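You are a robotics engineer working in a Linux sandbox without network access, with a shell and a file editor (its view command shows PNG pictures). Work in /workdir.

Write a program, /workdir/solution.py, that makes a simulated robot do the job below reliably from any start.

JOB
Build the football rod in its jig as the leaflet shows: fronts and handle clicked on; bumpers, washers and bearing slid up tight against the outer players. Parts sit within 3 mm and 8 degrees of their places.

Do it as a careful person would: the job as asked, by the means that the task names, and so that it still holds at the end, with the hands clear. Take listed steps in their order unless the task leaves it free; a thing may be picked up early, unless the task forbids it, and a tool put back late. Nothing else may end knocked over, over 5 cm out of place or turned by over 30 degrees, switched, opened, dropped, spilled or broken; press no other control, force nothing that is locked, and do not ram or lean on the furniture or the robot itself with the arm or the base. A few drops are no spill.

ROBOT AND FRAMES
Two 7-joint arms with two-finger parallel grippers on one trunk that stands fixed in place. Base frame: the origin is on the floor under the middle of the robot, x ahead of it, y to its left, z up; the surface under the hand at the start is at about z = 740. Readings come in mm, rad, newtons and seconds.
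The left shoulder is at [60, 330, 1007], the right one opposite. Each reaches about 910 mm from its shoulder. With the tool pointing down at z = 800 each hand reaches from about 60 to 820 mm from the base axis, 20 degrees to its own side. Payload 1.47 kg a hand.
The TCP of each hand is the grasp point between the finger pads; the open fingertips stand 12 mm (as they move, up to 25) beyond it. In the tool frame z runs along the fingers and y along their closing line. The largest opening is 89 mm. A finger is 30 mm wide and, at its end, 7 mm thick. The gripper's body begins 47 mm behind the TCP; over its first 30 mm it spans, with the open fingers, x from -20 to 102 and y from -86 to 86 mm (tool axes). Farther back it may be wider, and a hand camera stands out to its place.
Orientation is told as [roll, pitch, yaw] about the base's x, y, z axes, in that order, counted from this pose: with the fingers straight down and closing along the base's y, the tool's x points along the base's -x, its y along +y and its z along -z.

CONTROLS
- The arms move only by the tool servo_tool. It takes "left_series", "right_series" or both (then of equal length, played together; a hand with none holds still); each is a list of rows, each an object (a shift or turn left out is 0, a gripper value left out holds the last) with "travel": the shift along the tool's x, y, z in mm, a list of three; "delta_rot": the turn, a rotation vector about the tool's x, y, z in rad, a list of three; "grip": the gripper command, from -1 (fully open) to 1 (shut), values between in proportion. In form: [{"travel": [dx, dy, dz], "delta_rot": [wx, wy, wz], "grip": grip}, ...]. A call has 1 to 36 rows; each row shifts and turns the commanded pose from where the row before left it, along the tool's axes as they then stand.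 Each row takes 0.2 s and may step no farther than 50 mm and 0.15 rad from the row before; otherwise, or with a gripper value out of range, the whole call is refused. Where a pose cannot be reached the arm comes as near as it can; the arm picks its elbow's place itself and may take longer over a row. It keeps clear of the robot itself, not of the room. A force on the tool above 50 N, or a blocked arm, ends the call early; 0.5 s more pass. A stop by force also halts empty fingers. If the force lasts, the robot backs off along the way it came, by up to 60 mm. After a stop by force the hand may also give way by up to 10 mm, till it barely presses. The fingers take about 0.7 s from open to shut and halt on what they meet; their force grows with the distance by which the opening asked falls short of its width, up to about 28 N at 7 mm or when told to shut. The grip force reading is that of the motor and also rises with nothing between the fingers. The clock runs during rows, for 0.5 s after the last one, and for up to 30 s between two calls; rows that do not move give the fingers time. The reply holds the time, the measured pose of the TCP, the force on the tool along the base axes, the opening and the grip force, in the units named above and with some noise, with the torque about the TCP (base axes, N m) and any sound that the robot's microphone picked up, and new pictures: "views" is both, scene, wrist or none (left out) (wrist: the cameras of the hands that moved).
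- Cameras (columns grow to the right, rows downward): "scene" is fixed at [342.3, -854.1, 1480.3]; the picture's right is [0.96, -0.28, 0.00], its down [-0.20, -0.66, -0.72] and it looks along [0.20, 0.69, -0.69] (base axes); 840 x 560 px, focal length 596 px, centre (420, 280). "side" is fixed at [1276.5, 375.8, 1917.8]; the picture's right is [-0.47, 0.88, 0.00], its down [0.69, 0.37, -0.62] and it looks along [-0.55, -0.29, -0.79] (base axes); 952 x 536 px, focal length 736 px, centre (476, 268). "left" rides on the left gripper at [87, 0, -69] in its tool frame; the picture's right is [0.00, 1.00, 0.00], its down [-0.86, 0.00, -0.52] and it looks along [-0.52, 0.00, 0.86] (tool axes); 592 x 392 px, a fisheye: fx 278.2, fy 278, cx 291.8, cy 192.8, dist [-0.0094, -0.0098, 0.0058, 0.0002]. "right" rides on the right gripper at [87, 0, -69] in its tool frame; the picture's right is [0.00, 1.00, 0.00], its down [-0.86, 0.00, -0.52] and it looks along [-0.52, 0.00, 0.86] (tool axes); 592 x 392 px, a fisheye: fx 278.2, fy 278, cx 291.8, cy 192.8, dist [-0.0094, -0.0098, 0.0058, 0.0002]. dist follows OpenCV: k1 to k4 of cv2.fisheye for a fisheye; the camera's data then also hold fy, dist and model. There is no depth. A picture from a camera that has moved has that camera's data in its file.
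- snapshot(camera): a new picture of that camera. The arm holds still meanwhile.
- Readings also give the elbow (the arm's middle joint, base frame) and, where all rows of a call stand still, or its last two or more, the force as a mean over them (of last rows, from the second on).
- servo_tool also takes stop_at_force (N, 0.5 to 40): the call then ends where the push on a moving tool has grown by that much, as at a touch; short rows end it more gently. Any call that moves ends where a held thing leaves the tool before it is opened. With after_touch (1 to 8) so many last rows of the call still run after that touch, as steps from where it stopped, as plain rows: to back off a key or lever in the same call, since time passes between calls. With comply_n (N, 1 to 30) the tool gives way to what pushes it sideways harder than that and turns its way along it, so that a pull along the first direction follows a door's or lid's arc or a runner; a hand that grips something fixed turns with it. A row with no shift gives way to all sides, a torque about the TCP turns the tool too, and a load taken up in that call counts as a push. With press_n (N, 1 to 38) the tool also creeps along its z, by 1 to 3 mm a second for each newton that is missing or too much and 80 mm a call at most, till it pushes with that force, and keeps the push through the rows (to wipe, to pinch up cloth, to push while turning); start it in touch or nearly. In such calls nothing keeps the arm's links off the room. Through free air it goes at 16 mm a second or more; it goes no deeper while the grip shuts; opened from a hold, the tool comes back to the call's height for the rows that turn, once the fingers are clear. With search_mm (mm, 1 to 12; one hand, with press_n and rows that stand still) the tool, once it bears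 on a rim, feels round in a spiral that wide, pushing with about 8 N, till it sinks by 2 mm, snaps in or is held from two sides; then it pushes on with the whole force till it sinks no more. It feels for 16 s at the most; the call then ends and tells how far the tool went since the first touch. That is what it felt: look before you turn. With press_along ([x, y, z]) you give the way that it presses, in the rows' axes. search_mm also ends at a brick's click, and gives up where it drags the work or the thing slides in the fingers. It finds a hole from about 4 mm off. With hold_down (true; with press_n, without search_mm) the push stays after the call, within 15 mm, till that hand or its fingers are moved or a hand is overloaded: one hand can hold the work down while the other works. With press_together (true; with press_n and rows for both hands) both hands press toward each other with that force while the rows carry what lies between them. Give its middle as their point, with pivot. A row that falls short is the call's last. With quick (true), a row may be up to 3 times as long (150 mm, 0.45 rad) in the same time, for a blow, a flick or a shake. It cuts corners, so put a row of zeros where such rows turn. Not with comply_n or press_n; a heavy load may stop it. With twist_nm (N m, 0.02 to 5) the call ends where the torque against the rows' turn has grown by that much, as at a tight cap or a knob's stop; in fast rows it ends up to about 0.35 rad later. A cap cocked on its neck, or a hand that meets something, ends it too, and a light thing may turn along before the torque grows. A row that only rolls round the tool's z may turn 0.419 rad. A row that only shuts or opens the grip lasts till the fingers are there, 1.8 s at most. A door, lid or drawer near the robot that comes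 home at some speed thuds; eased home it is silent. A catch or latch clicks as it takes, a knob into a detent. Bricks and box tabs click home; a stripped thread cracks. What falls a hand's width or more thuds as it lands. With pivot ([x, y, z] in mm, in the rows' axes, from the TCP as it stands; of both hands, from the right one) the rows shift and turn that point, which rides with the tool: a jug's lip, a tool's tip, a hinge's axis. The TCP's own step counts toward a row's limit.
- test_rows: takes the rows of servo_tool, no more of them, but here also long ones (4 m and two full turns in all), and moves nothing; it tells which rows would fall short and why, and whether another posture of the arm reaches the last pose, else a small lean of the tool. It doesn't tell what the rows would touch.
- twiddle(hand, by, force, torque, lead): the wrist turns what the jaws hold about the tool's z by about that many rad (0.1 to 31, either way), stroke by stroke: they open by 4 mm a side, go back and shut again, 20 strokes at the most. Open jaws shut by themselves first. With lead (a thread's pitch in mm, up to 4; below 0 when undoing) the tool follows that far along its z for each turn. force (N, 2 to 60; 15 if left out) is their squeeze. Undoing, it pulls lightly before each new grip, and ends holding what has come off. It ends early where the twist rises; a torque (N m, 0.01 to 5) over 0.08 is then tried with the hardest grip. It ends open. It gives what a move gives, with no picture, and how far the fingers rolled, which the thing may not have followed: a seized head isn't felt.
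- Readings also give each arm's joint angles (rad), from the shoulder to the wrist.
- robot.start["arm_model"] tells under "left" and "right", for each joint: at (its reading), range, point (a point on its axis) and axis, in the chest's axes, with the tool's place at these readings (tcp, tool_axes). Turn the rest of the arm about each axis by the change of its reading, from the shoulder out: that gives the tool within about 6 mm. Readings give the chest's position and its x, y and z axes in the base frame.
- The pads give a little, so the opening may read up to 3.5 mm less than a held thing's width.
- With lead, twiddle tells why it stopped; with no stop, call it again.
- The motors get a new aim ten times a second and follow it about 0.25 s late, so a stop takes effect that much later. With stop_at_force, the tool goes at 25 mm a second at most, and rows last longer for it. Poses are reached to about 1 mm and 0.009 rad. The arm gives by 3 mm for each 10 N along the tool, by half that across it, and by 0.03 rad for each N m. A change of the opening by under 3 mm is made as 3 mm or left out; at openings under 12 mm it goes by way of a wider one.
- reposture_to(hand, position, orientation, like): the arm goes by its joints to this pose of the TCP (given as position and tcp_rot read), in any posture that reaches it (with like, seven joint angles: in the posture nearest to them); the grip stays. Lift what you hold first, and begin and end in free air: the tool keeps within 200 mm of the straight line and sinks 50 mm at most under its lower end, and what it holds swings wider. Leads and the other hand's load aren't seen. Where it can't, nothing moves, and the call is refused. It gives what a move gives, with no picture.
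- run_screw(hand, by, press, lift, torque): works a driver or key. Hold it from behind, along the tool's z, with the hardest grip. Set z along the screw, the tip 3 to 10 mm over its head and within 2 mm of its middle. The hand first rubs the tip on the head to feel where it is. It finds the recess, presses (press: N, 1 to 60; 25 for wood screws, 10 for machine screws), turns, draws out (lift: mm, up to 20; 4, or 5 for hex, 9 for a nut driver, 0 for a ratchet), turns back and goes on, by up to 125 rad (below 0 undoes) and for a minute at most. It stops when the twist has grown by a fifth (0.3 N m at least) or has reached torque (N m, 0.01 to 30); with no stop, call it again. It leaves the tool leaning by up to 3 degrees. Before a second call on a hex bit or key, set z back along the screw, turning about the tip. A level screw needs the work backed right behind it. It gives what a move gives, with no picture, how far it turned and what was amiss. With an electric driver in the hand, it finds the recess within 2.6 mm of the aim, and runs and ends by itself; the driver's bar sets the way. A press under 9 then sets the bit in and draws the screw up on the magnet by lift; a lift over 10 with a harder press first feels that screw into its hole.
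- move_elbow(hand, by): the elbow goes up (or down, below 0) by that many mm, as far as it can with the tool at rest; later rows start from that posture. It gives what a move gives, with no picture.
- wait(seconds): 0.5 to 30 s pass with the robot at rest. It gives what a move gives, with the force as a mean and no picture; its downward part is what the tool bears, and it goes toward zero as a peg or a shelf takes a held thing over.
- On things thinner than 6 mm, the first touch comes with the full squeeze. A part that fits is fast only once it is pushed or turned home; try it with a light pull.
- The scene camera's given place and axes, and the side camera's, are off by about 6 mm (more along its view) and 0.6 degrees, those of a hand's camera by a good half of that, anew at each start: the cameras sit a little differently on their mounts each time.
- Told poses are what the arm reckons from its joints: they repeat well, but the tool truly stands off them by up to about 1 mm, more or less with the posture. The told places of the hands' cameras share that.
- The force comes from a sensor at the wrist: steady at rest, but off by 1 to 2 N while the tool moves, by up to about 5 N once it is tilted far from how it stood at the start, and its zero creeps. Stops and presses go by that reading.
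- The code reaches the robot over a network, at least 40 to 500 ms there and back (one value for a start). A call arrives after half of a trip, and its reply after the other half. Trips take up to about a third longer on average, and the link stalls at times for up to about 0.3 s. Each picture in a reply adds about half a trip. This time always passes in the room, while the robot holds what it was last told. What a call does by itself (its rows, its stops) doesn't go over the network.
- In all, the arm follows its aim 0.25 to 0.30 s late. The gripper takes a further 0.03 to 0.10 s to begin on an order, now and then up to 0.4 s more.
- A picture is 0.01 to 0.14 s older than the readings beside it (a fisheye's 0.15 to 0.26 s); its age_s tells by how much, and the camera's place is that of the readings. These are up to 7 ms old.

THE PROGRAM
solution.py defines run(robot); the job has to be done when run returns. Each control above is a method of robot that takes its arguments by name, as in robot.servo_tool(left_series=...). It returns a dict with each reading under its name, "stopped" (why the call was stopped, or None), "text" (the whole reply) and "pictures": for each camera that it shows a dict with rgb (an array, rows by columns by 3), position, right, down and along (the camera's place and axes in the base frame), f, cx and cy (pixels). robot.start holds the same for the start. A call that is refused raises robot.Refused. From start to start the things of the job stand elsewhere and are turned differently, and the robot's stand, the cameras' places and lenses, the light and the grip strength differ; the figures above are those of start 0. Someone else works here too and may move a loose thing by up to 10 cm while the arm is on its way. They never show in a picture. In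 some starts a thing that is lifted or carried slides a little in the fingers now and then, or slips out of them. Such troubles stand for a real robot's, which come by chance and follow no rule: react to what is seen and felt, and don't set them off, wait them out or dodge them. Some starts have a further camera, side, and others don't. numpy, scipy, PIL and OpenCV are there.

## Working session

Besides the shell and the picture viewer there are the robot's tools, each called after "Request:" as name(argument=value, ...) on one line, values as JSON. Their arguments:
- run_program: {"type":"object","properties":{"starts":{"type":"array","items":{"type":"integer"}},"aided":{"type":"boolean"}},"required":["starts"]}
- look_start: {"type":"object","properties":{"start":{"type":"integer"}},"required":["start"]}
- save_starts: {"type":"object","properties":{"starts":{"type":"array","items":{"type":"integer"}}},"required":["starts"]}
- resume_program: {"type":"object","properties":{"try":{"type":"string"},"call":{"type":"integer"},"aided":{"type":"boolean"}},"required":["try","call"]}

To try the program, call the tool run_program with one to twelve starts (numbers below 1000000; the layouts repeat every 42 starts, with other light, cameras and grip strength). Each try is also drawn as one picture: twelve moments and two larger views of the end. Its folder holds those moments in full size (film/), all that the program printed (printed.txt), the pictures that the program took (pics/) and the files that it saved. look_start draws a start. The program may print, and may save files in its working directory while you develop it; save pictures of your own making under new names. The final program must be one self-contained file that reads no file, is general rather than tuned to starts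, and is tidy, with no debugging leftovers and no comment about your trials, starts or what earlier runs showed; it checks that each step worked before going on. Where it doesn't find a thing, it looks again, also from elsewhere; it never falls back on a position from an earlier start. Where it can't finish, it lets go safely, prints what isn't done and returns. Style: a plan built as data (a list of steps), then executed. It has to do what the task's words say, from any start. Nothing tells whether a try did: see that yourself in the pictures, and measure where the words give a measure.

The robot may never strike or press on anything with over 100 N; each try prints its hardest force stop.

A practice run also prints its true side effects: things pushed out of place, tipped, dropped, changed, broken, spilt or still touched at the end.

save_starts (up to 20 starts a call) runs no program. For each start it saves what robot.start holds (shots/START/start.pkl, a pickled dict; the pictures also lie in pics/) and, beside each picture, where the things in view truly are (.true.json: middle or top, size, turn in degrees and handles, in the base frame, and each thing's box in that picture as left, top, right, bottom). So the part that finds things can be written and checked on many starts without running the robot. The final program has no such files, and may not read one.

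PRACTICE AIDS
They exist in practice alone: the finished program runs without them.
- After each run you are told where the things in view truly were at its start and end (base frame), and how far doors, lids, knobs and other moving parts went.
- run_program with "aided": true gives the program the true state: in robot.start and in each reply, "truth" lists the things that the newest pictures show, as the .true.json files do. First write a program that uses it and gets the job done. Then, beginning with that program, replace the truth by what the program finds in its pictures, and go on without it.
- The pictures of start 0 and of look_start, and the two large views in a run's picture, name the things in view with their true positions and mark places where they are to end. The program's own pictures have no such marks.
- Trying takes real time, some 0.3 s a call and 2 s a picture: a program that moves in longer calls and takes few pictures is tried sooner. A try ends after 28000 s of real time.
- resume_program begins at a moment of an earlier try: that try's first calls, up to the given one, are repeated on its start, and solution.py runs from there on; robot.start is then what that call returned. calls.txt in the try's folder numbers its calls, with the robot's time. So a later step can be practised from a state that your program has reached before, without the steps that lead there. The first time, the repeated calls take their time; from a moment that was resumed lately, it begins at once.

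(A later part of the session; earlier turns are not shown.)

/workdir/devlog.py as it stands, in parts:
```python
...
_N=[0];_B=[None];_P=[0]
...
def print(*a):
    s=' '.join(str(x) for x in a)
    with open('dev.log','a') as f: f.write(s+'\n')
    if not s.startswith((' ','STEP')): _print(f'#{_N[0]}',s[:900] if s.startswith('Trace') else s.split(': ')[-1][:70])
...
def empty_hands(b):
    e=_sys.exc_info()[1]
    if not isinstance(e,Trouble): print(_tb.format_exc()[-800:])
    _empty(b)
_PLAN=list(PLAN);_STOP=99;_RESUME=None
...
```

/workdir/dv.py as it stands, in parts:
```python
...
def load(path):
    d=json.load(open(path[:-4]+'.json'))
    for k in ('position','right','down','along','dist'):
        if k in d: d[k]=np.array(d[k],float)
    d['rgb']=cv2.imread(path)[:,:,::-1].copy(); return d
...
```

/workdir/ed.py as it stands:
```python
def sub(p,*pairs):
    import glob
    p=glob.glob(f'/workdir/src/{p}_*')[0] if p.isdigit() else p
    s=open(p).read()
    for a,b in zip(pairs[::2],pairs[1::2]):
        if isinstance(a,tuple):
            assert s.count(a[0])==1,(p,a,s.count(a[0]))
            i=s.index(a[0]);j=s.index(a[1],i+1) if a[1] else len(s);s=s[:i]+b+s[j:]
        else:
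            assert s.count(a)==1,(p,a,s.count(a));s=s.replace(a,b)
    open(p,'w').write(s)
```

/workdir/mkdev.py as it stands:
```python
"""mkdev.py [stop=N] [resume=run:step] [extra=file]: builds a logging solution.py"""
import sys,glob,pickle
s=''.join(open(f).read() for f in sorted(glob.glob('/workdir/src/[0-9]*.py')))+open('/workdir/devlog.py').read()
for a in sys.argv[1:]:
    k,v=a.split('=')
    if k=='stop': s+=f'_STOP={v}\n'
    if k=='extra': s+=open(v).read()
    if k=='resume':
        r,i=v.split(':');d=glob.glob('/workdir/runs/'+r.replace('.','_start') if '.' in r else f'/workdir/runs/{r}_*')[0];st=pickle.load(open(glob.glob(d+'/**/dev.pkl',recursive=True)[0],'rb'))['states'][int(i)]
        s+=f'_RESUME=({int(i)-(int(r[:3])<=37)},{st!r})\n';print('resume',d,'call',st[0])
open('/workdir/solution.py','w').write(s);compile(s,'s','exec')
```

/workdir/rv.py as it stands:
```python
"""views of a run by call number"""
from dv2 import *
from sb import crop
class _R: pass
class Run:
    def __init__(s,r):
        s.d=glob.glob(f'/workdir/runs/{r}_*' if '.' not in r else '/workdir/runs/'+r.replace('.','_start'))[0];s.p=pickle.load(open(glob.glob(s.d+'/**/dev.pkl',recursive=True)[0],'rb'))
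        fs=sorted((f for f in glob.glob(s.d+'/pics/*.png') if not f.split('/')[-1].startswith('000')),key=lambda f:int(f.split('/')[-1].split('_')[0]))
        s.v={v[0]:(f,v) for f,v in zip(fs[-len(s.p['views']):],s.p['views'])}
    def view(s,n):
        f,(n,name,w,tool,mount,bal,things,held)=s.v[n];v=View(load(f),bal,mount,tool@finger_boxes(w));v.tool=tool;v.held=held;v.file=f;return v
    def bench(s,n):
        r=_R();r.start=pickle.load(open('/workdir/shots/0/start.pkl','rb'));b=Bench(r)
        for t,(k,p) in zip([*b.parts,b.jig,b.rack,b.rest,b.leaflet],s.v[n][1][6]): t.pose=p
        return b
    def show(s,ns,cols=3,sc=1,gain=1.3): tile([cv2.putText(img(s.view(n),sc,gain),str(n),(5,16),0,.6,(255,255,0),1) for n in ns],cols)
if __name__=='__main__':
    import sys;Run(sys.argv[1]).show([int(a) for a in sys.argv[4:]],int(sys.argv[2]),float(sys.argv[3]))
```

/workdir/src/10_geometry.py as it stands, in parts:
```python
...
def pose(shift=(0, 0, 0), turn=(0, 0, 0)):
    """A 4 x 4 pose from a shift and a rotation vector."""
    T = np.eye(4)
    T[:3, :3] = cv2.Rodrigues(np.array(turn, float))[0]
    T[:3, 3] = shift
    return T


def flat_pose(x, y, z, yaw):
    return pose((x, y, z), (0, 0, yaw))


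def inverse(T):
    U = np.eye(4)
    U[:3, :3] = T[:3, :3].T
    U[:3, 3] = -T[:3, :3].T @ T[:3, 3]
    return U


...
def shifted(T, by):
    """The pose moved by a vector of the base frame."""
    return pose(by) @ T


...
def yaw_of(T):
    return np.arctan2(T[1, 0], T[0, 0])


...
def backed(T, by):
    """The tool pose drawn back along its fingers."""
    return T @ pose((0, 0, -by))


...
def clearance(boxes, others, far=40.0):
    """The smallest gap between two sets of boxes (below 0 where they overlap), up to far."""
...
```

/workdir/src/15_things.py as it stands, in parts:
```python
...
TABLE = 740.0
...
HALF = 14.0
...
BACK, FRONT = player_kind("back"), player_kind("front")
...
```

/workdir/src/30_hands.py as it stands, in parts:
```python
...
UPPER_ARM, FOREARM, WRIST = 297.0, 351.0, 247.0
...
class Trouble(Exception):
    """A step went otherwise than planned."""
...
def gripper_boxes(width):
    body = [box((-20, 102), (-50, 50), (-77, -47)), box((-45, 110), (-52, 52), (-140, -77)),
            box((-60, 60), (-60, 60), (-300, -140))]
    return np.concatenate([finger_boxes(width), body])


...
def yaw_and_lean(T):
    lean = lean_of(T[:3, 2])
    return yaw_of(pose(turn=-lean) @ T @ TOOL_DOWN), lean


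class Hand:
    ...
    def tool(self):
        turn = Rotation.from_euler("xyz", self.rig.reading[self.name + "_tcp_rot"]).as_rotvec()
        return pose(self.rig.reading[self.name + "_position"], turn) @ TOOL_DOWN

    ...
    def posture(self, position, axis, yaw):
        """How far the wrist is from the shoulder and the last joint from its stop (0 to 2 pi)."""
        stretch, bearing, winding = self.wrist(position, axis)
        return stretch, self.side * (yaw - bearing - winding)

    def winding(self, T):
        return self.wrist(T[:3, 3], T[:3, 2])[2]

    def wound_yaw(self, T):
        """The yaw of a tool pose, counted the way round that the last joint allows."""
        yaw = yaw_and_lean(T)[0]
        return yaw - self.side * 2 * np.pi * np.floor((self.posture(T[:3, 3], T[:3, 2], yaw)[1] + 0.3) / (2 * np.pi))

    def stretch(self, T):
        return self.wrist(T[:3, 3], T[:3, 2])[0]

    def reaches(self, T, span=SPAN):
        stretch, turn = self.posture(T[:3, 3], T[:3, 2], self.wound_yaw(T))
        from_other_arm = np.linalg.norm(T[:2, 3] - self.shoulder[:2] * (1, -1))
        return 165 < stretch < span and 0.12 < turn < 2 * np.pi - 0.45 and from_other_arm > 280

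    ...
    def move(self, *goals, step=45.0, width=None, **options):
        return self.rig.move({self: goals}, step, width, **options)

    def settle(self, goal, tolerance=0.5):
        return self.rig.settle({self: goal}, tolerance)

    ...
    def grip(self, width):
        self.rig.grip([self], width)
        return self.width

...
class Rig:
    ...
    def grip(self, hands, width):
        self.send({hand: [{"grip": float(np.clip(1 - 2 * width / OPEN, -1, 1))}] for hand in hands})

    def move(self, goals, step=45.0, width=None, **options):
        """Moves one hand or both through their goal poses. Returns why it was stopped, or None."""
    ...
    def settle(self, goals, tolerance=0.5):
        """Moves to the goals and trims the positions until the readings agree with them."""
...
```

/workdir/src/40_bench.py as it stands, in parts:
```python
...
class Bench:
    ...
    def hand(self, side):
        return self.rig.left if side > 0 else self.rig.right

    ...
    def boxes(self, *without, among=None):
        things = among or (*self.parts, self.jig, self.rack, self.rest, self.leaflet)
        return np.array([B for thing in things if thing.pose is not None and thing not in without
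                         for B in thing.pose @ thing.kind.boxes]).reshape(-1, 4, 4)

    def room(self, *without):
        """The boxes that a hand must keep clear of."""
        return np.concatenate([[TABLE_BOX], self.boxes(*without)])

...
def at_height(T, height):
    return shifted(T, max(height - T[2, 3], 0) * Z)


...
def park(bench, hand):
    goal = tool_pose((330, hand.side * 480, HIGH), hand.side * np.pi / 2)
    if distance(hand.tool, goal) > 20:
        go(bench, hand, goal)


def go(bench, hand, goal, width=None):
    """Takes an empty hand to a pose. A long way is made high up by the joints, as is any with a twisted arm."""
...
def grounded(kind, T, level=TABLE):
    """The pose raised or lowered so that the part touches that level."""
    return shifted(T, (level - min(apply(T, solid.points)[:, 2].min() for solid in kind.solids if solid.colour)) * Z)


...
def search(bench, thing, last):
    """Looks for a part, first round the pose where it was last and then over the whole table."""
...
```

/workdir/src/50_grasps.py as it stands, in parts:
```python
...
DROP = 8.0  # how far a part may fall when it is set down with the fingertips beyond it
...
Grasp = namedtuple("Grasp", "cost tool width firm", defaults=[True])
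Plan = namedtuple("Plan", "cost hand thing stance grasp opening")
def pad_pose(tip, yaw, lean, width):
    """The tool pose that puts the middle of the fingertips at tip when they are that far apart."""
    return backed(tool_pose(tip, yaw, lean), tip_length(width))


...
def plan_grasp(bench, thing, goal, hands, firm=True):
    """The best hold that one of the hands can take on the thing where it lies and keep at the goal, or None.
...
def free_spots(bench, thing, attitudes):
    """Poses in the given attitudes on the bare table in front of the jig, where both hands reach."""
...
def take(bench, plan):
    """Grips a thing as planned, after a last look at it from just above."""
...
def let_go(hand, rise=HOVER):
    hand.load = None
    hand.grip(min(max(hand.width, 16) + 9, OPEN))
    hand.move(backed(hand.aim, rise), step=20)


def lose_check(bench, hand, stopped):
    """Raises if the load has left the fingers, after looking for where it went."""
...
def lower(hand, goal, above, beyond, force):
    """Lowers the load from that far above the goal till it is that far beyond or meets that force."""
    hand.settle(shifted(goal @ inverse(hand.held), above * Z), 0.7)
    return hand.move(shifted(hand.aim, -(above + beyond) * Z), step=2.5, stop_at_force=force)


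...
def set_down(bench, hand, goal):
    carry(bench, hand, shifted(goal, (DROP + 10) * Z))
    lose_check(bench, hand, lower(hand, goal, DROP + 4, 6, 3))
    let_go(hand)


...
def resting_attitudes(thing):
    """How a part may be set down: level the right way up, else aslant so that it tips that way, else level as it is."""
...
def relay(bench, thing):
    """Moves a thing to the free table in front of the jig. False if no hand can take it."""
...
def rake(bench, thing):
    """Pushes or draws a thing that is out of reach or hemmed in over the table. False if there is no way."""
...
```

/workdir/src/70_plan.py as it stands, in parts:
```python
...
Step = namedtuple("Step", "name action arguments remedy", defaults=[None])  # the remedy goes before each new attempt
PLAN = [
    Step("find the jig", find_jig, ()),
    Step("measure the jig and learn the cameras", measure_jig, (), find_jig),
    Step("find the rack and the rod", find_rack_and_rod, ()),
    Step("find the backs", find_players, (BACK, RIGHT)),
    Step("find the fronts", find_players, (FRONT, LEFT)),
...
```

```bash
cd /workdir && f=$(find runs/042_start31 -name dev.log); grep -n "#27[3-9] \|#28[0-9] \|#29[0-5] " $f | cut -c1-420; grep "    #.* left\|    #[0-9]* [0-9]*s l " $f | tail -2 | cut -c1-250; ls runs/042_start31/film
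```

```text
126:    #273 804s l n=4  p=[347.0 37.6 980.0] yaw=1.57 lean=[-0. -0.] w=60.0 g=0.1 F=[-0.5 0.2 -0.1] j=[1.2 -0.2 -0.3 2.2 -0.1 1.1 -0.7] 
127:    #274 swing left p=[329. 480. 980.] j=[-0.5, -0.6, -0.0, 2.5, -0.0, 1.2, -2.1]
128:    #275 808s l n=1  p=[330.7 479.4 980.2] yaw=1.57 lean=[0. 0.] w=60.0 g=0.1 F=[-0.3 0.3 -0.1] j=[-0.5 -0.6 -0.0 2.5 -0.0 1.2 -2.1] 
129:    #276 swing right p=[373.   3. 980.] j=[0.8, -0.0, 0.0, 2.1, 0.0, 1.1, -2.1]
130:    #277 814s r n=5  p=[372.2 5.7 812.1] yaw=-0.18 lean=[ 0. -0.] w=40.0 g=0.0 F=[-0.3 0.3 0.0] j=[0.8 0.2 0.0 2.3 -0.0 0.7 -2.1] 
131:  look #278 right by take/practise w=40.0
134:    #279 817s r n=1  p=[371.8 4.3 806.8] yaw=-0.18 lean=[-0.  0.] w=40.0 g=0.1 F=[0.1 0.1 0.0] j=[0.8 0.2 0.0 2.3 -0.0 0.6 -2.1] 
135:    #280 818s r n=1  p=[372.9 4.7 807.1] yaw=-0.18 lean=[ 0. -0.] w=40.0 g=0.1 F=[0.1 0.0 -0.2] j=[0.8 0.2 0.0 2.3 -0.0 0.6 -2.1] 
136:    #281 820s r n=1  p=[372.0 4.3 807.1] yaw=-0.18 lean=[ 0. -0.] w=40.0 g=0.1 F=[0.0 0.1 -0.3] j=[0.8 0.2 0.0 2.3 -0.0 0.6 -2.1] 
137:    #282 822s r n=5 saf p=[372.3 4.2 767.3] yaw=-0.18 lean=[-0.  0.] w=40.0 g=0.0 F=[-0.3 0.5 -0.2] j=[0.8 0.3 0.1 2.3 -0.0 0.5 -2.1] 
138:    #283 824s r n=1  p=[372.4 4.2 767.7] yaw=-0.18 lean=[ 0. -0.] w=26.0 g=27.9 F=[-0.3 0.5 -0.2] j=[0.8 0.3 0.1 2.3 -0.0 0.5 -2.1] 
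139:    #284 831s r n=29  p=[338.1 76.9 799.9] yaw=0.86 lean=[-0.82 -0.94] w=26.0 g=27.7 F=[-0.5 0.4 0.3] j=[1.4 0.8 -0.0 1.6 -0.9 1.6 -2.1] 
140:    #285 832s r n=1  p=[336.8 77.4 794.3] yaw=0.85 lean=[-0.82 -0.94] w=26.0 g=27.8 F=[-0.4 0.2 0.2] j=[1.4 0.9 -0.0 1.6 -0.9 1.6 -2.1] 
141:    #286 834s r n=1  p=[337.9 76.7 794.3] yaw=0.86 lean=[-0.82 -0.94] w=26.0 g=28.2 F=[-0.4 0.3 -0.2] j=[1.4 0.9 -0.0 1.6 -0.9 1.6 -2.1] 
142:    #287 835s r n=1  p=[336.6 76.4 793.6] yaw=0.86 lean=[-0.82 -0.94] w=26.0 g=27.8 F=[-0.7 0.2 0.0] j=[1.4 0.9 -0.0 1.6 -0.9 1.6 -2.1] 
143:    #288 836s r n=1  p=[338.1 76.8 793.9] yaw=0.86 lean=[-0.82 -0.94] w=26.0 g=27.1 F=[-0.7 0.2 0.2] j=[1.4 0.9 -0.0 1.6 -0.9 1.6 -2.1] 
144:    #289 838s r n=13 saf p=[337.6 77.3 787.1] yaw=0.86 lean=[-0.82 -0.94] w=26.0 g=28.1 F=[-0.7 0.1 0.8] j=[1.4 0.9 -0.0 1.6 -0.9 1.6 -2.1] ['stopped in row 5 (right hand): FORCE']
146:    #290 840s r n=1  p=[339.7 76.7 789.5] yaw=0.85 lean=[-0.82 -0.94] w=34.0 g=0.1 F=[1.0 -1.8 5.2] j=[1.4 0.9 -0.0 1.6 -0.9 1.6 -2.1] 
147:    #291 841s r n=3  p=[326.6 85.9 791.6] yaw=0.86 lean=[-0.82 -0.94] w=34.8 g=0.1 F=[-0.6 0.4 0.0] j=[1.4 0.9 -0.0 1.6 -0.9 1.6 -2.1] ['right hand out of reach, approached as far as the arm can: row 2 (row 2: the arm would meet the other arm']
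148:    #292 843s r n=36  p=[330.8 84.3 796.1] yaw=0.85 lean=[-0.81 -0.94] w=58.4 g=0.0 F=[2.7 -4.0 9.2] j=[1.4 0.9 -0.0 1.6 -0.9 1.6 -2.1] ['right hand out of reach, approached as far as the arm can: row 1 (row 1: the arm would meet the other arm']
149:    #293 ease_arm right p=[331.  84. 796.] j=[1.4, 0.9, -0.0, 1.6, -0.9, 1.6, -2.1]
150:    #294 846s r n=17  p=[330.8 84.3 796.1] yaw=0.85 lean=[-0.81 -0.94] w=58.4 g=0.0 F=[2.6 -3.9 9.4] j=[1.4 0.9 -0.0 1.6 -0.9 1.6 -2.1] ['right hand out of reach, approached as far as the arm can: row 1 (row 1: the arm would meet the other arm']
151:    #295 ease_arm right p=[331.  84. 796.] j=[1.4, 0.9, -0.0, 1.6, -0.9, 1.6, -2.1]
    #274 swing left p=[329. 480. 980.] j=[-0.5, -0.6, -0.0, 2.5, -0.0, 1.2, -2.1]
    #275 808s l n=1  p=[330.7 479.4 980.2] yaw=1.57 lean=[0. 0.] w=60.0 g=0.1 F=[-0.3 0.3 -0.1] j=[-0.5 -0.6 -0.0 2.5 -0.0 1.2 -2.1] 
00_0s.png
01_39s.png
02_84s.png
03_135s.png
04_213s.png
05_305s.png
06_435s.png
07_629s.png
08_893s.png
09_1043s.png
10_1218s.png
11_1382s.png
```

View /workdir/runs/042_start31/film.png

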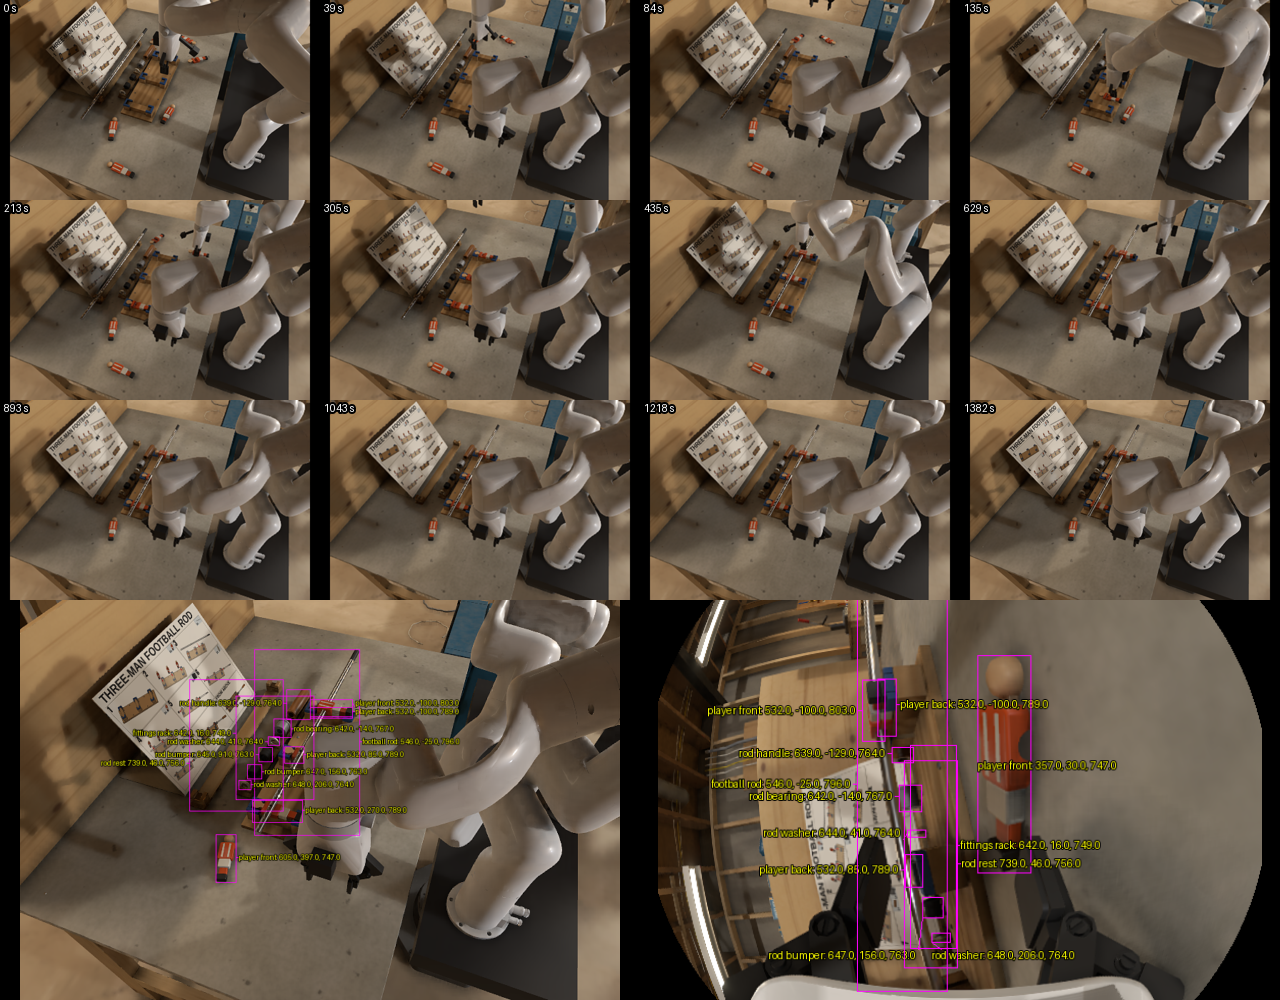

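```bash
cd /workdir && for f in $(find runs -name dev.log); do n=$(grep -c "meet the other arm\|meet the robot\|meet the trunk" $f); [ $n -gt 0 ] && echo $f $n; done; cat $(find runs/03* runs/04* -name dev.log) | grep -o "(row [0-9]*: [a-z ]*" | sed 's/(row [0-9]*: //' | sort | uniq -c; cat > m83.py <<'EOF'
from dv2 import *
rows=[]
for f in glob.glob('/workdir/runs/0[234]*/dev.pkl'):
    try: J=pickle.load(open(f,'rb'))['joints']
    except Exception: continue
    best={}
    for n,name,T,q,el in J:
        o=np.array([60,-330 if name=='left' else 330]);w=backed(T,WRIST)[:2,3]
        d=np.linalg.norm(w-o)
        if d<best.get('d',1e9): best=dict(d=d,n=n,name=name,tcp=np.linalg.norm(T[:2,3]-o),lean=np.linalg.norm(yaw_and_lean(T)[1]))
    if best: rows.append((round(best['d']),f.split('/')[3],best['n'],best['name'],round(best['tcp']),round(best['lean'],2)))
print(len(rows));[print(r) for r in sorted(rows)[:14]]
EOF
python m83.py
```

```text
runs/022_start17/dev.log 17
runs/042_start31/dev.log 263
runs/022_start18/dev.log 2
runs/019_start6/dev.log 15
runs/022_start13/dev.log 4
runs/022_start11/dev.log 104
runs/022_start14/dev.log 6
runs/021_start8/dev.log 30
     16 joint 
      6 the arm is stretched
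    263 the arm would meet the other arm
125
(92, '021_start8', 1449, 'right', 91, np.float64(0.0))
(95, '022_start14', 665, 'left', 96, np.float64(0.0))
(97, '022_start17', 874, 'left', 96, np.float64(0.0))
(123, '022_start13', 457, 'left', 124, np.float64(0.04))
(123, '022_start18', 566, 'left', 134, np.float64(0.26))
(127, '042_start31', 291, 'right', 361, np.float64(1.25))
(186, '039_start172', 424, 'left', 401, np.float64(1.08))
(283, '027_start10', 556, 'right', 283, np.float64(0.0))
(293, '024_start3', 41, 'left', 293, np.float64(0.0))
(294, '026_start3', 48, 'left', 295, np.float64(0.01))
(294, '028_start45', 47, 'left', 295, np.float64(0.0))
(294, '032_start87', 41, 'left', 294, np.float64(0.0))
(294, '040_start213', 45, 'left', 295, np.float64(0.0))
(296, '025_start3', 45, 'left', 295, np.float64(0.0))
```

```bash
cd /workdir && python - <<'EOF'
from ed import sub
sub('30','''        from_other_arm = np.linalg.norm(T[:2, 3] - self.shoulder[:2] * (1, -1))
''','''        from_other_arm = min(np.linalg.norm(at[:2, 3] - self.shoulder[:2] * (1, -1)) for at in (T, backed(T, WRIST)))
''')
EOF
awk 'length>120' src/*.py; timeout 400 python m79.py "[('037.172',450,'washer',F,x,y) for x,y in ((402,-33),(445,-110),(380,-300),(400,200),(330,0),(560,-560))]"; cat > x_31.py <<'EOF'

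_Bench3=Bench
def Bench(robot):
    b=_Bench3(robot);_N[0]=191;b.players[5].pose=None
    for h in b.rig.hands: h.aim=h.tool;h.yaw=h.wound_yaw(h.aim)
    return b
def practise(bench):
    f=bench.players[5];search(bench,f,flat_pose(435,170,790,0));print(f'FOUND up {f.pose[2,:3].round(1)}')
    for i in range(4):
        try:
            if f.pose is None: search(bench,f,flat_pose(400,60,750,0))
            if abs(f.pose[2,1])<.6: break
            if i>=2:
                r=relay(bench,f);print(f'RESULT {r} up {f.pose[2,:3].round(1)}')
            else:
                spot=grounded(FRONT,flat_pose(360+90*i,-60-230*i,TABLE,2.2-3*i)@pose(turn=np.sign(f.pose[2,1])*np.pi/2*X))
                p=plan_grasp(bench,f,shifted(spot,DROP*Z),bench.rig.hands,firm=False)
                take(bench,p);set_down(bench,p.hand,spot);search(bench,f,shifted(spot,(12,-9,0))@pose(turn=-np.sign(f.pose[2,1])*np.pi/2*X));print(f'SET up {f.pose[2,:3].round(1)}')
        except Trouble as t:
            print(f'practise: {t}');empty_hands(bench)
_s=Step('practise',practise,());_i=10;PLAN.insert(_i,_s);_PLAN.insert(_i,_s)
EOF
python mkdev.py resume=041.31:10 extra=x_31.py stop=13
```

```text
037.172 washer [-1.6  0. ] 402,-33: relay(r 0.5 axis z 0.0 wind 0.2 0.9 st 541) grasp 0.0 (7s)
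037.172 washer [-1.6  0. ] 445,-110: relay(r 0.5 axis z 0.0 wind 0.6 0.9 st 441) grasp 0.0 (7s)
037.172 washer [-1.6  0. ] 380,-300: relay(r 0.5 axis z 0.0 wind -0.5 0.9 st 376) grasp 0.0 (6s)
037.172 washer [-1.6  0. ] 400,200: relay(l 0.5 axis z 0.0 wind 0.5 -0.8 st 408) grasp 0.0 (6s)
037.172 washer [-1.6  0. ] 330,0: relay(l 0.5 axis z 0.0 wind 0.4 -0.8 st 461) grasp 0.0 (7s)
037.172 washer [-1.6  0. ] 560,-560: relay(r 0.5 axis z 0.0 wind -0.5 0.9 st 515) grasp 0.0 (5s)
resume /workdir/runs/041_start31 call 191
```

Request:
resume_program(try="041_start31", call=191)

```text
start 31: the program ran to its end; ended at 2266 s after 672 calls; force stops 0; side effects: none; picture: runs/043_start31/film.png
truly, at the start (base frame, mm): player back middle [360.0, -177.0, 747.0], turned -52.0 degrees; player back middle [648.0, -278.0, 747.0], turned -22.0 degrees; player back middle [464.0, -335.0, 747.0], turned 68.0 degrees; football rod middle [742.0, 46.0, 772.0], turned 179.0 degrees; rod washer middle [648.0, 206.0, 764.0], turned 178.0 degrees; rod bumper middle [647.0, 156.0, 763.0], turned 178.0 degrees; rod bumper middle [645.0, 91.0, 763.0], turned 178.0 degrees; rod washer middle [644.0, 41.0, 764.0], turned 178.0 degrees; rod bearing middle [642.0, -14.0, 767.0], turned 178.0 degrees; player front middle [399.0, 236.0, 747.0], turned 172.0 degrees; player front middle [605.0, 397.0, 747.0], turned -162.0 degrees; player front middle [490.0, 554.0, 747.0], turned -95.0 degrees; rod handle middle [639.0, -129.0, 764.0], turned 178.0 degrees; fittings rack middle [642.0, 16.0, 749.0], turned -92.0 degrees; rod rest middle [741.0, 46.0, 756.0], turned -91.0 degrees
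truly, at the end (base frame, mm): player back middle [532.0, 270.0, 789.0], turned -90.0 degrees; player back middle [532.0, -100.0, 789.0], turned -90.0 degrees; player back middle [532.0, 85.0, 789.0], turned -90.0 degrees; football rod middle [546.0, -25.0, 796.0], turned 180.0 degrees; rod washer middle [648.0, 206.0, 764.0], turned 178.0 degrees; rod bumper middle [647.0, 156.0, 763.0], turned 178.0 degrees; rod bumper middle [645.0, 91.0, 763.0], turned 178.0 degrees; rod washer middle [644.0, 41.0, 764.0], turned 178.0 degrees; rod bearing middle [642.0, -14.0, 767.0], turned 178.0 degrees; player front middle [532.0, -100.0, 803.0], turned -90.0 degrees; player front middle [605.0, 397.0, 747.0], turned -162.0 degrees; player front middle [532.0, 84.0, 804.0], turned -89.0 degrees; rod handle middle [639.0, -129.0, 764.0], turned 178.0 degrees
#252 a front is nowhere to be seen
#317 a front is nowhere to be seen
#382 a front is nowhere to be seen
#447 a front is nowhere to be seen
#512 a front is nowhere to be seen
#577 a front is nowhere to be seen
#653 a front is nowhere to be seen
#724 a front is nowhere to be seen
#789 a front is nowhere to be seen
#860 a front is nowhere to be seen
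#863 practise; click the middle front on; click the left front on; slide th
```

```bash
cd /workdir; f=$(find runs/043_start31 -name dev.log); head -12 $f | cut -c1-220; sed -n 188,194p runs/043_start31/calls.txt; python - <<'EOF'
from rv import *
R=Run('043.31');ns=sorted(R.v)[:3];print(ns);R.show(ns,3,.8)
EOF
```

```text
STEP 10 practise after call 191 t=485 cpu=1
    #192 487s l n=4  p=[436.3 169.7 914.8] yaw=3.14 lean=[0. 0.] w=60.0 g=0.0 F=[-0.2 -0.1 -0.1] j=[-0.0 -0.1 0.4 2.3 0.1 0.9 0.3] 
  look #193 left by look_at/search w=60.0
  candidates: [] (2s)
    #194 492s l n=2  p=[405.9 169.7 881.4] yaw=3.14 lean=[0. 0.] w=60.0 g=0.0 F=[-0.1 -0.1 -0.3] j=[0.0 -0.2 0.4 2.5 0.1 0.8 0.4] 
  look #195 left by look_at/examine w=60.0
    #196 496s l n=13  p=[434.2 199.0 881.1] yaw=1.57 lean=[0. 0.] w=60.0 g=0.0 F=[-0.6 0.1 0.2] j=[0.1 -0.1 0.2 2.4 0.0 0.8 -1.3] 
  look #197 left by look_at/examine w=60.0
  fit rack in examine a=0.25/73 d=[-1.3 -0.  -0. ] [-0.  -0.   0.3] at [646.7  15.8 740. ] 
  fit rest in examine a=0.44/89 d=[ 0.4 -0.   0. ] [-0.  -0.   0.1] at [729.4  46.2 740. ] 
  examine: False (16s)
    #198 517s l n=13  p=[433.5 170.2 915.9] yaw=-0.00 lean=[ 0. -0.] w=60.0 g=0.1 F=[-0.2 0.0 0.1] j=[0.2 -0.1 0.2 2.4 0.0 0.9 -2.8] 
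188 469.4 s servo_tool
189 471.1 s servo_tool
190 479.4 s servo_tool
191 484.9 s servo_tool
192 486.9 s servo_tool
193 487.7 s snapshot
194 491.6 s servo_tool
[193, 195, 197]
```

View /workdir/tmp/a.png

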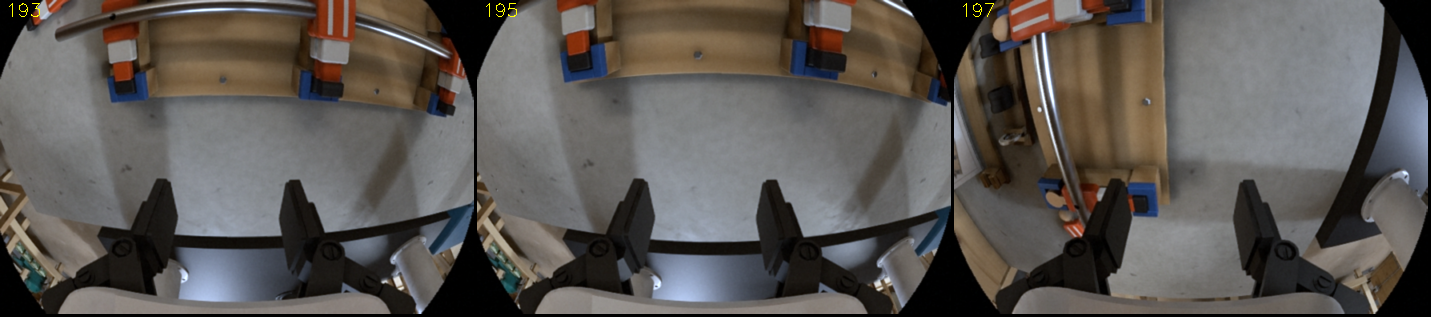

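```bash
cd /workdir && cat > x_31b.py <<'EOF'

def _handover(bench,side):
    R,L=bench.rig.right,bench.rig.left
    top=Grasp(0,pad_pose((-48,0,2),0,(0,0,0),22),22.)
    sd=pose(turn=-side*np.pi/2*X)@pad_pose((18,-side*7,5),np.pi,(0,0,0),HALF)
    best=max(((min(min(t,6.28-t) for t in (h.posture(T[:3,3],T[:3,2],h.wound_yaw(T))[1] for h,T in ((R,A@top.tool),(L,A@sd))))-abs(d),A)
        for d in (0,.2,-.2,.4,-.4) for A in [flat_pose(420,0,880,d+np.pi*(side<0))@pose(turn=side*np.pi/4*X)]),key=lambda o:o[0])
    return top,sd,best
def _stand(bench,f,side,spot):
    R,L=bench.rig.right,bench.rig.left
    top,sd,(m,air)=_handover(bench,side)
    if not R.reaches(f.pose@top.tool): raise Trouble('staging: no top hold')
    take(bench,Plan(0,R,f,f.pose,top,34.))
    R.move(at_height(R.aim,900),air@inverse(R.held),step=20);lose_check(bench,R,R.settle(air@inverse(R.held)))
    go(bench,L,backed(f.pose@sd,45),32);L.settle(backed(f.pose@sd,40));L.move(backed(L.aim,-40),step=8,stop_at_force=4)
    print(f'STAGE width {L.grip(0)}');L.load,L.held=f,inverse(sd)
    let_go(R);park(bench,R)
    spot=next(S for S in spot if L.reaches(S@sd))
    L.move(at_height(spot@sd,900),step=20);lose_check(bench,L,lower(L,spot,14,6,3));let_go(L)
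    search(bench,f,flat_pose(spot[0,3]+14,spot[1,3]-11,790,yaw_of(spot)+.4));print(f'SET at {f.pose[:3,3].round()} up {f.pose[2,:3].round(1)}')
def practise(bench):
    f=bench.players[5];search(bench,f,flat_pose(399,236,750,0))
    for side,x,y,yaws,pitch in ((1,424,170,(0,),.19),(-1,400,330,(2.3,-.8,1),0),(-1,424,0,(0,),.19),(1,340,-40,(2.6,-.5,1.5),0)):
        try:
            if f.pose is None: search(bench,f,flat_pose(400,60,750,0))
            _stand(bench,f,side,[grounded(FRONT,flat_pose(x,y,TABLE,yaw)@pose(turn=-pitch*Y)@pose(turn=side*np.pi/2*X)) for yaw in yaws])
        except Trouble as t:
            print(f'practise: {t}');empty_hands(bench)
        for _ in range(3):
            try:
                if f.pose is None: search(bench,f,flat_pose(400,60,750,0))
                if f.pose[2,2]<.9: r=relay(bench,f) or rake(bench,f);print(f'RESULT {r} up {f.pose[2,:3].round(1)}')
            except Trouble as t:
                print(f'practise: {t}');empty_hands(bench)
_Bench3=Bench
def Bench(robot):
    b=_Bench3(robot);_N[0]=183;b.players[5].pose=None
    for h in b.rig.hands: h.aim=h.tool;h.yaw=h.wound_yaw(h.aim)
    return b
_s=Step('practise',practise,());_i=10;PLAN.insert(_i,_s);_PLAN.insert(_i,_s)
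EOF
cat > m84.py <<'EOF'
from m82 import *
exec(open('x_31b.py').read().split('def _stand')[0])
R,L=b.rig.right,b.rig.left
for side in (1,-1):
    top,sd,(m,A)=_handover(b,side);print(side,round(m,2),round(yaw_of(A),2),R.reaches(A@top.tool),L.reaches(A@sd),R.stretch(A@top.tool),L.stretch(A@sd),R.winding(A@top.tool),L.winding(A@sd),clearance(A@top.tool@gripper_boxes(31),A@sd@gripper_boxes(32)))
for side,x,y,yaws,pitch in ((1,424,170,(0,),.19),(-1,400,330,(2.3,-.8,1),0),(-1,424,0,(0,),.19),(1,340,-40,(2.6,-.5,1.5),0)):
    sd=_handover(b,side)[1]
    for yaw in yaws:
        S=grounded(FRONT,flat_pose(x,y,TABLE,yaw)@pose(turn=-pitch*Y)@pose(turn=side*np.pi/2*X));f.pose=S
        print(side,x,y,yaw,L.reaches(S@sd),round(clearance(S@sd@gripper_boxes(25),b.room(f)),1),round(clearance(S@FRONT.boxes,b.boxes(f)),1),end=' | ')
        for sp in free_spots(b,f,resting_attitudes(f)):
            p=plan_grasp(b,f,shifted(sp,DROP*Z),b.rig.hands,firm=False)
            if p: print(p.hand.name,round(p.cost,2),round(yaw_of(sp),1),round(p.hand.winding(sp@p.grasp.tool),1));break
        else: print('none')
EOF
python m84.py
```

```text
[531.30475673  85.67167689 740.4994177 ] [array([3.07459401, 2.8175883 , 1.54685325]), array([ 0.94267236, -0.89396001, -1.52195977])]
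1 0.41 0.0 False True 272.00903346529986 334.1768611165571 -0.8248979817218722 0.7264790802345384 27.063624334645155
-1 0.38 3.14 True False 359.9842723621943 301.32109254077693 -0.7037109721377397 0.7702919893554725 27.063624334645155
1 424 170 0 True 19.6 -2.5 | right 0.6 1.6 1.1
-1 400 330 2.3 True 22.1 13.2 | left 0.13 1.6 0.1
-1 400 330 -0.8 True 18.7 1.4 | left 0.14 1.6 0.1
-1 400 330 1 True 22.1 40.0 | left 0.13 1.6 0.1
-1 424 0 0 True 19.6 -2.5 | left 0.19 1.6 0.1
1 340 -40 2.6 True 22.1 40.0 | right 0.51 1.6 1.1
1 340 -40 -0.5 True 22.1 40.0 | right 0.51 1.6 1.1
1 340 -40 1.5 True 22.1 40.0 | right 0.52 1.6 1.1
```

```bash
cd /workdir && md5sum final_v1.py solution.py && wc -l src/*.py && diff -r src src_bak_v1; cat x_31b.py; cat m84.py
```

```text
cec8032cc2c3e7f7cb36bd3f229e4b0f  final_v1.py
3055011075658788c2506863e38b7146  solution.py
   172 src/10_geometry.py
   122 src/15_things.py
   309 src/20_vision.py
   252 src/30_hands.py
   462 src/40_bench.py
   402 src/50_grasps.py
   518 src/60_steps.py
    72 src/70_plan.py
  2309 total
diff -r src/30_hands.py src_bak_v1/30_hands.py
125c125
<         from_other_arm = min(np.linalg.norm(at[:2, 3] - self.shoulder[:2] * (1, -1)) for at in (T, backed(T, WRIST)))
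---
>         from_other_arm = np.linalg.norm(T[:2, 3] - self.shoulder[:2] * (1, -1))
diff -r src/40_bench.py src_bak_v1/40_bench.py
220c220
<         ways = [(48, roll * X) for roll in (0, np.pi, np.pi / 2, -np.pi / 2)]
---
>         ways = [(48, (0, 0, 0)), (48, np.pi * X)]
diff -r src/50_grasps.py src_bak_v1/50_grasps.py
36,42d35
< def side_grasps():
<     """Holds on the faces of a half that lies on its side, at the upper flank of its chest."""
<     for side, at, yaw, lean in product((1, -1), (12, 0, 22), (np.pi, 0), (0, -0.25, 0.25, -0.5, 0.5)):
<         tool = pad_pose((at, -side * HALF / 2, 5 + 15 * abs(np.sin(lean))), yaw, lean * Y, HALF)
<         yield Grasp(0.02 * abs(at - 12) + 2 * abs(lean), pose(turn=-side * np.pi / 2 * X) @ tool, HALF, firm=False)
< 
< 
47,48c40
<     upside_down = [grasp._replace(tool=UPSIDE_DOWN @ grasp.tool) for grasp in top_grasps(other)]
<     return [*top_grasps(kind), *upside_down, *side_grasps()]
---
>     return [*top_grasps(kind), *(grasp._replace(tool=UPSIDE_DOWN @ grasp.tool) for grasp in top_grasps(other))]
184c176
<     hand.held[1, 3] = inverse(grasp.tool)[1, 3]  # the fingers bring it midway between them
---
>     hand.held[1, 3] = 0
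324,331c316,320
<     """How a part may be set down: level the right way up, else aslant so that it tips that way, else level as it is."""
<     steepness = thing.pose[2, 1]
<     if thing.kind not in (BACK, FRONT):
<         return [pose(turn=-slope * X) for slope in ((0,) if abs(steepness) < 0.8 else (0, np.pi / 2, 1.15))]
<     if abs(steepness) > 0.6:
<         return [pose(turn=np.sign(steepness) * 0.8 * X)]
<     on_end = [pose(turn=slope * Y) for slope in (-1.05, -1.2, 1.05)]
<     return [np.eye(4)] if thing.pose[2, 2] > 0 else [*on_end, UPSIDE_DOWN]
---
>     """How a part may be set down: level the right way up, else on end so that it tips that way, else level as it is."""
>     if thing.kind in (BACK, FRONT):
>         on_end = [pose(turn=slope * Y) for slope in (-1.05, -1.2, 1.05)]
>         return [np.eye(4)] if thing.pose[2, 2] > 0 else [*on_end, UPSIDE_DOWN]
>     return [pose(turn=-slope * X) for slope in ((0,) if abs(thing.pose[2, 1]) < 0.8 else (0, np.pi / 2, 1.15))]

def _handover(bench,side):
    R,L=bench.rig.right,bench.rig.left
    top=Grasp(0,pad_pose((-48,0,2),0,(0,0,0),22),22.)
    sd=pose(turn=-side*np.pi/2*X)@pad_pose((18,-side*7,5),np.pi,(0,0,0),HALF)
    best=max(((min(min(t,6.28-t) for t in (h.posture(T[:3,3],T[:3,2],h.wound_yaw(T))[1] for h,T in ((R,A@top.tool),(L,A@sd))))-abs(d),A)
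        for d in (0,.2,-.2,.4,-.4) for A in [flat_pose(420,0,880,d+np.pi*(side<0))@pose(turn=side*np.pi/4*X)]),key=lambda o:o[0])
    return top,sd,best
def _stand(bench,f,side,spot):
    R,L=bench.rig.right,bench.rig.left
    top,sd,(m,air)=_handover(bench,side)
    if not R.reaches(f.pose@top.tool): raise Trouble('staging: no top hold')
    take(bench,Plan(0,R,f,f.pose,top,34.))
    R.move(at_height(R.aim,900),air@inverse(R.held),step=20);lose_check(bench,R,R.settle(air@inverse(R.held)))
    go(bench,L,backed(f.pose@sd,45),32);L.settle(backed(f.pose@sd,40));L.move(backed(L.aim,-40),step=8,stop_at_force=4)
    print(f'STAGE width {L.grip(0)}');L.load,L.held=f,inverse(sd)
    let_go(R);park(bench,R)
    spot=next(S for S in spot if L.reaches(S@sd))
    L.move(at_height(spot@sd,900),step=20);lose_check(bench,L,lower(L,spot,14,6,3));let_go(L)
    search(bench,f,flat_pose(spot[0,3]+14,spot[1,3]-11,790,yaw_of(spot)+.4));print(f'SET at {f.pose[:3,3].round()} up {f.pose[2,:3].round(1)}')
def practise(bench):
    f=bench.players[5];search(bench,f,flat_pose(399,236,750,0))
    for side,x,y,yaws,pitch in ((1,424,170,(0,),.19),(-1,400,330,(2.3,-.8,1),0),(-1,424,0,(0,),.19),(1,340,-40,(2.6,-.5,1.5),0)):
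        try:
            if f.pose is None: search(bench,f,flat_pose(400,60,750,0))
            _stand(bench,f,side,[grounded(FRONT,flat_pose(x,y,TABLE,yaw)@pose(turn=-pitch*Y)@pose(turn=side*np.pi/2*X)) for yaw in yaws])
        except Trouble as t:
            print(f'practise: {t}');empty_hands(bench)
        for _ in range(3):
            try:
                if f.pose is None: search(bench,f,flat_pose(400,60,750,0))
                if f.pose[2,2]<.9: r=relay(bench,f) or rake(bench,f);print(f'RESULT {r} up {f.pose[2,:3].round(1)}')
            except Trouble as t:
                print(f'practise: {t}');empty_hands(bench)
_Bench3=Bench
def Bench(robot):
    b=_Bench3(robot);_N[0]=183;b.players[5].pose=None
    for h in b.rig.hands: h.aim=h.tool;h.yaw=h.wound_yaw(h.aim)
    return b
_s=Step('practise',practise,());_i=10;PLAN.insert(_i,_s);_PLAN.insert(_i,_s)
from m82 import *
exec(open('x_31b.py').read().split('def _stand')[0])
R,L=b.rig.right,b.rig.left
for side in (1,-1):
    top,sd,(m,A)=_handover(b,side);print(side,round(m,2),round(yaw_of(A),2),R.reaches(A@top.tool),L.reaches(A@sd),R.stretch(A@top.tool),L.stretch(A@sd),R.winding(A@top.tool),L.winding(A@sd),clearance(A@top.tool@gripper_boxes(31),A@sd@gripper_boxes(32)))
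for side,x,y,yaws,pitch in ((1,424,170,(0,),.19),(-1,400,330,(2.3,-.8,1),0),(-1,424,0,(0,),.19),(1,340,-40,(2.6,-.5,1.5),0)):
    sd=_handover(b,side)[1]
    for yaw in yaws:
        S=grounded(FRONT,flat_pose(x,y,TABLE,yaw)@pose(turn=-pitch*Y)@pose(turn=side*np.pi/2*X));f.pose=S
        print(side,x,y,yaw,L.reaches(S@sd),round(clearance(S@sd@gripper_boxes(25),b.room(f)),1),round(clearance(S@FRONT.boxes,b.boxes(f)),1),end=' | ')
        for sp in free_spots(b,f,resting_attitudes(f)):
            p=plan_grasp(b,f,shifted(sp,DROP*Z),b.rig.hands,firm=False)
            if p: print(p.hand.name,round(p.cost,2),round(yaw_of(sp),1),round(p.hand.winding(sp@p.grasp.tool),1));break
        else: print('none')
```

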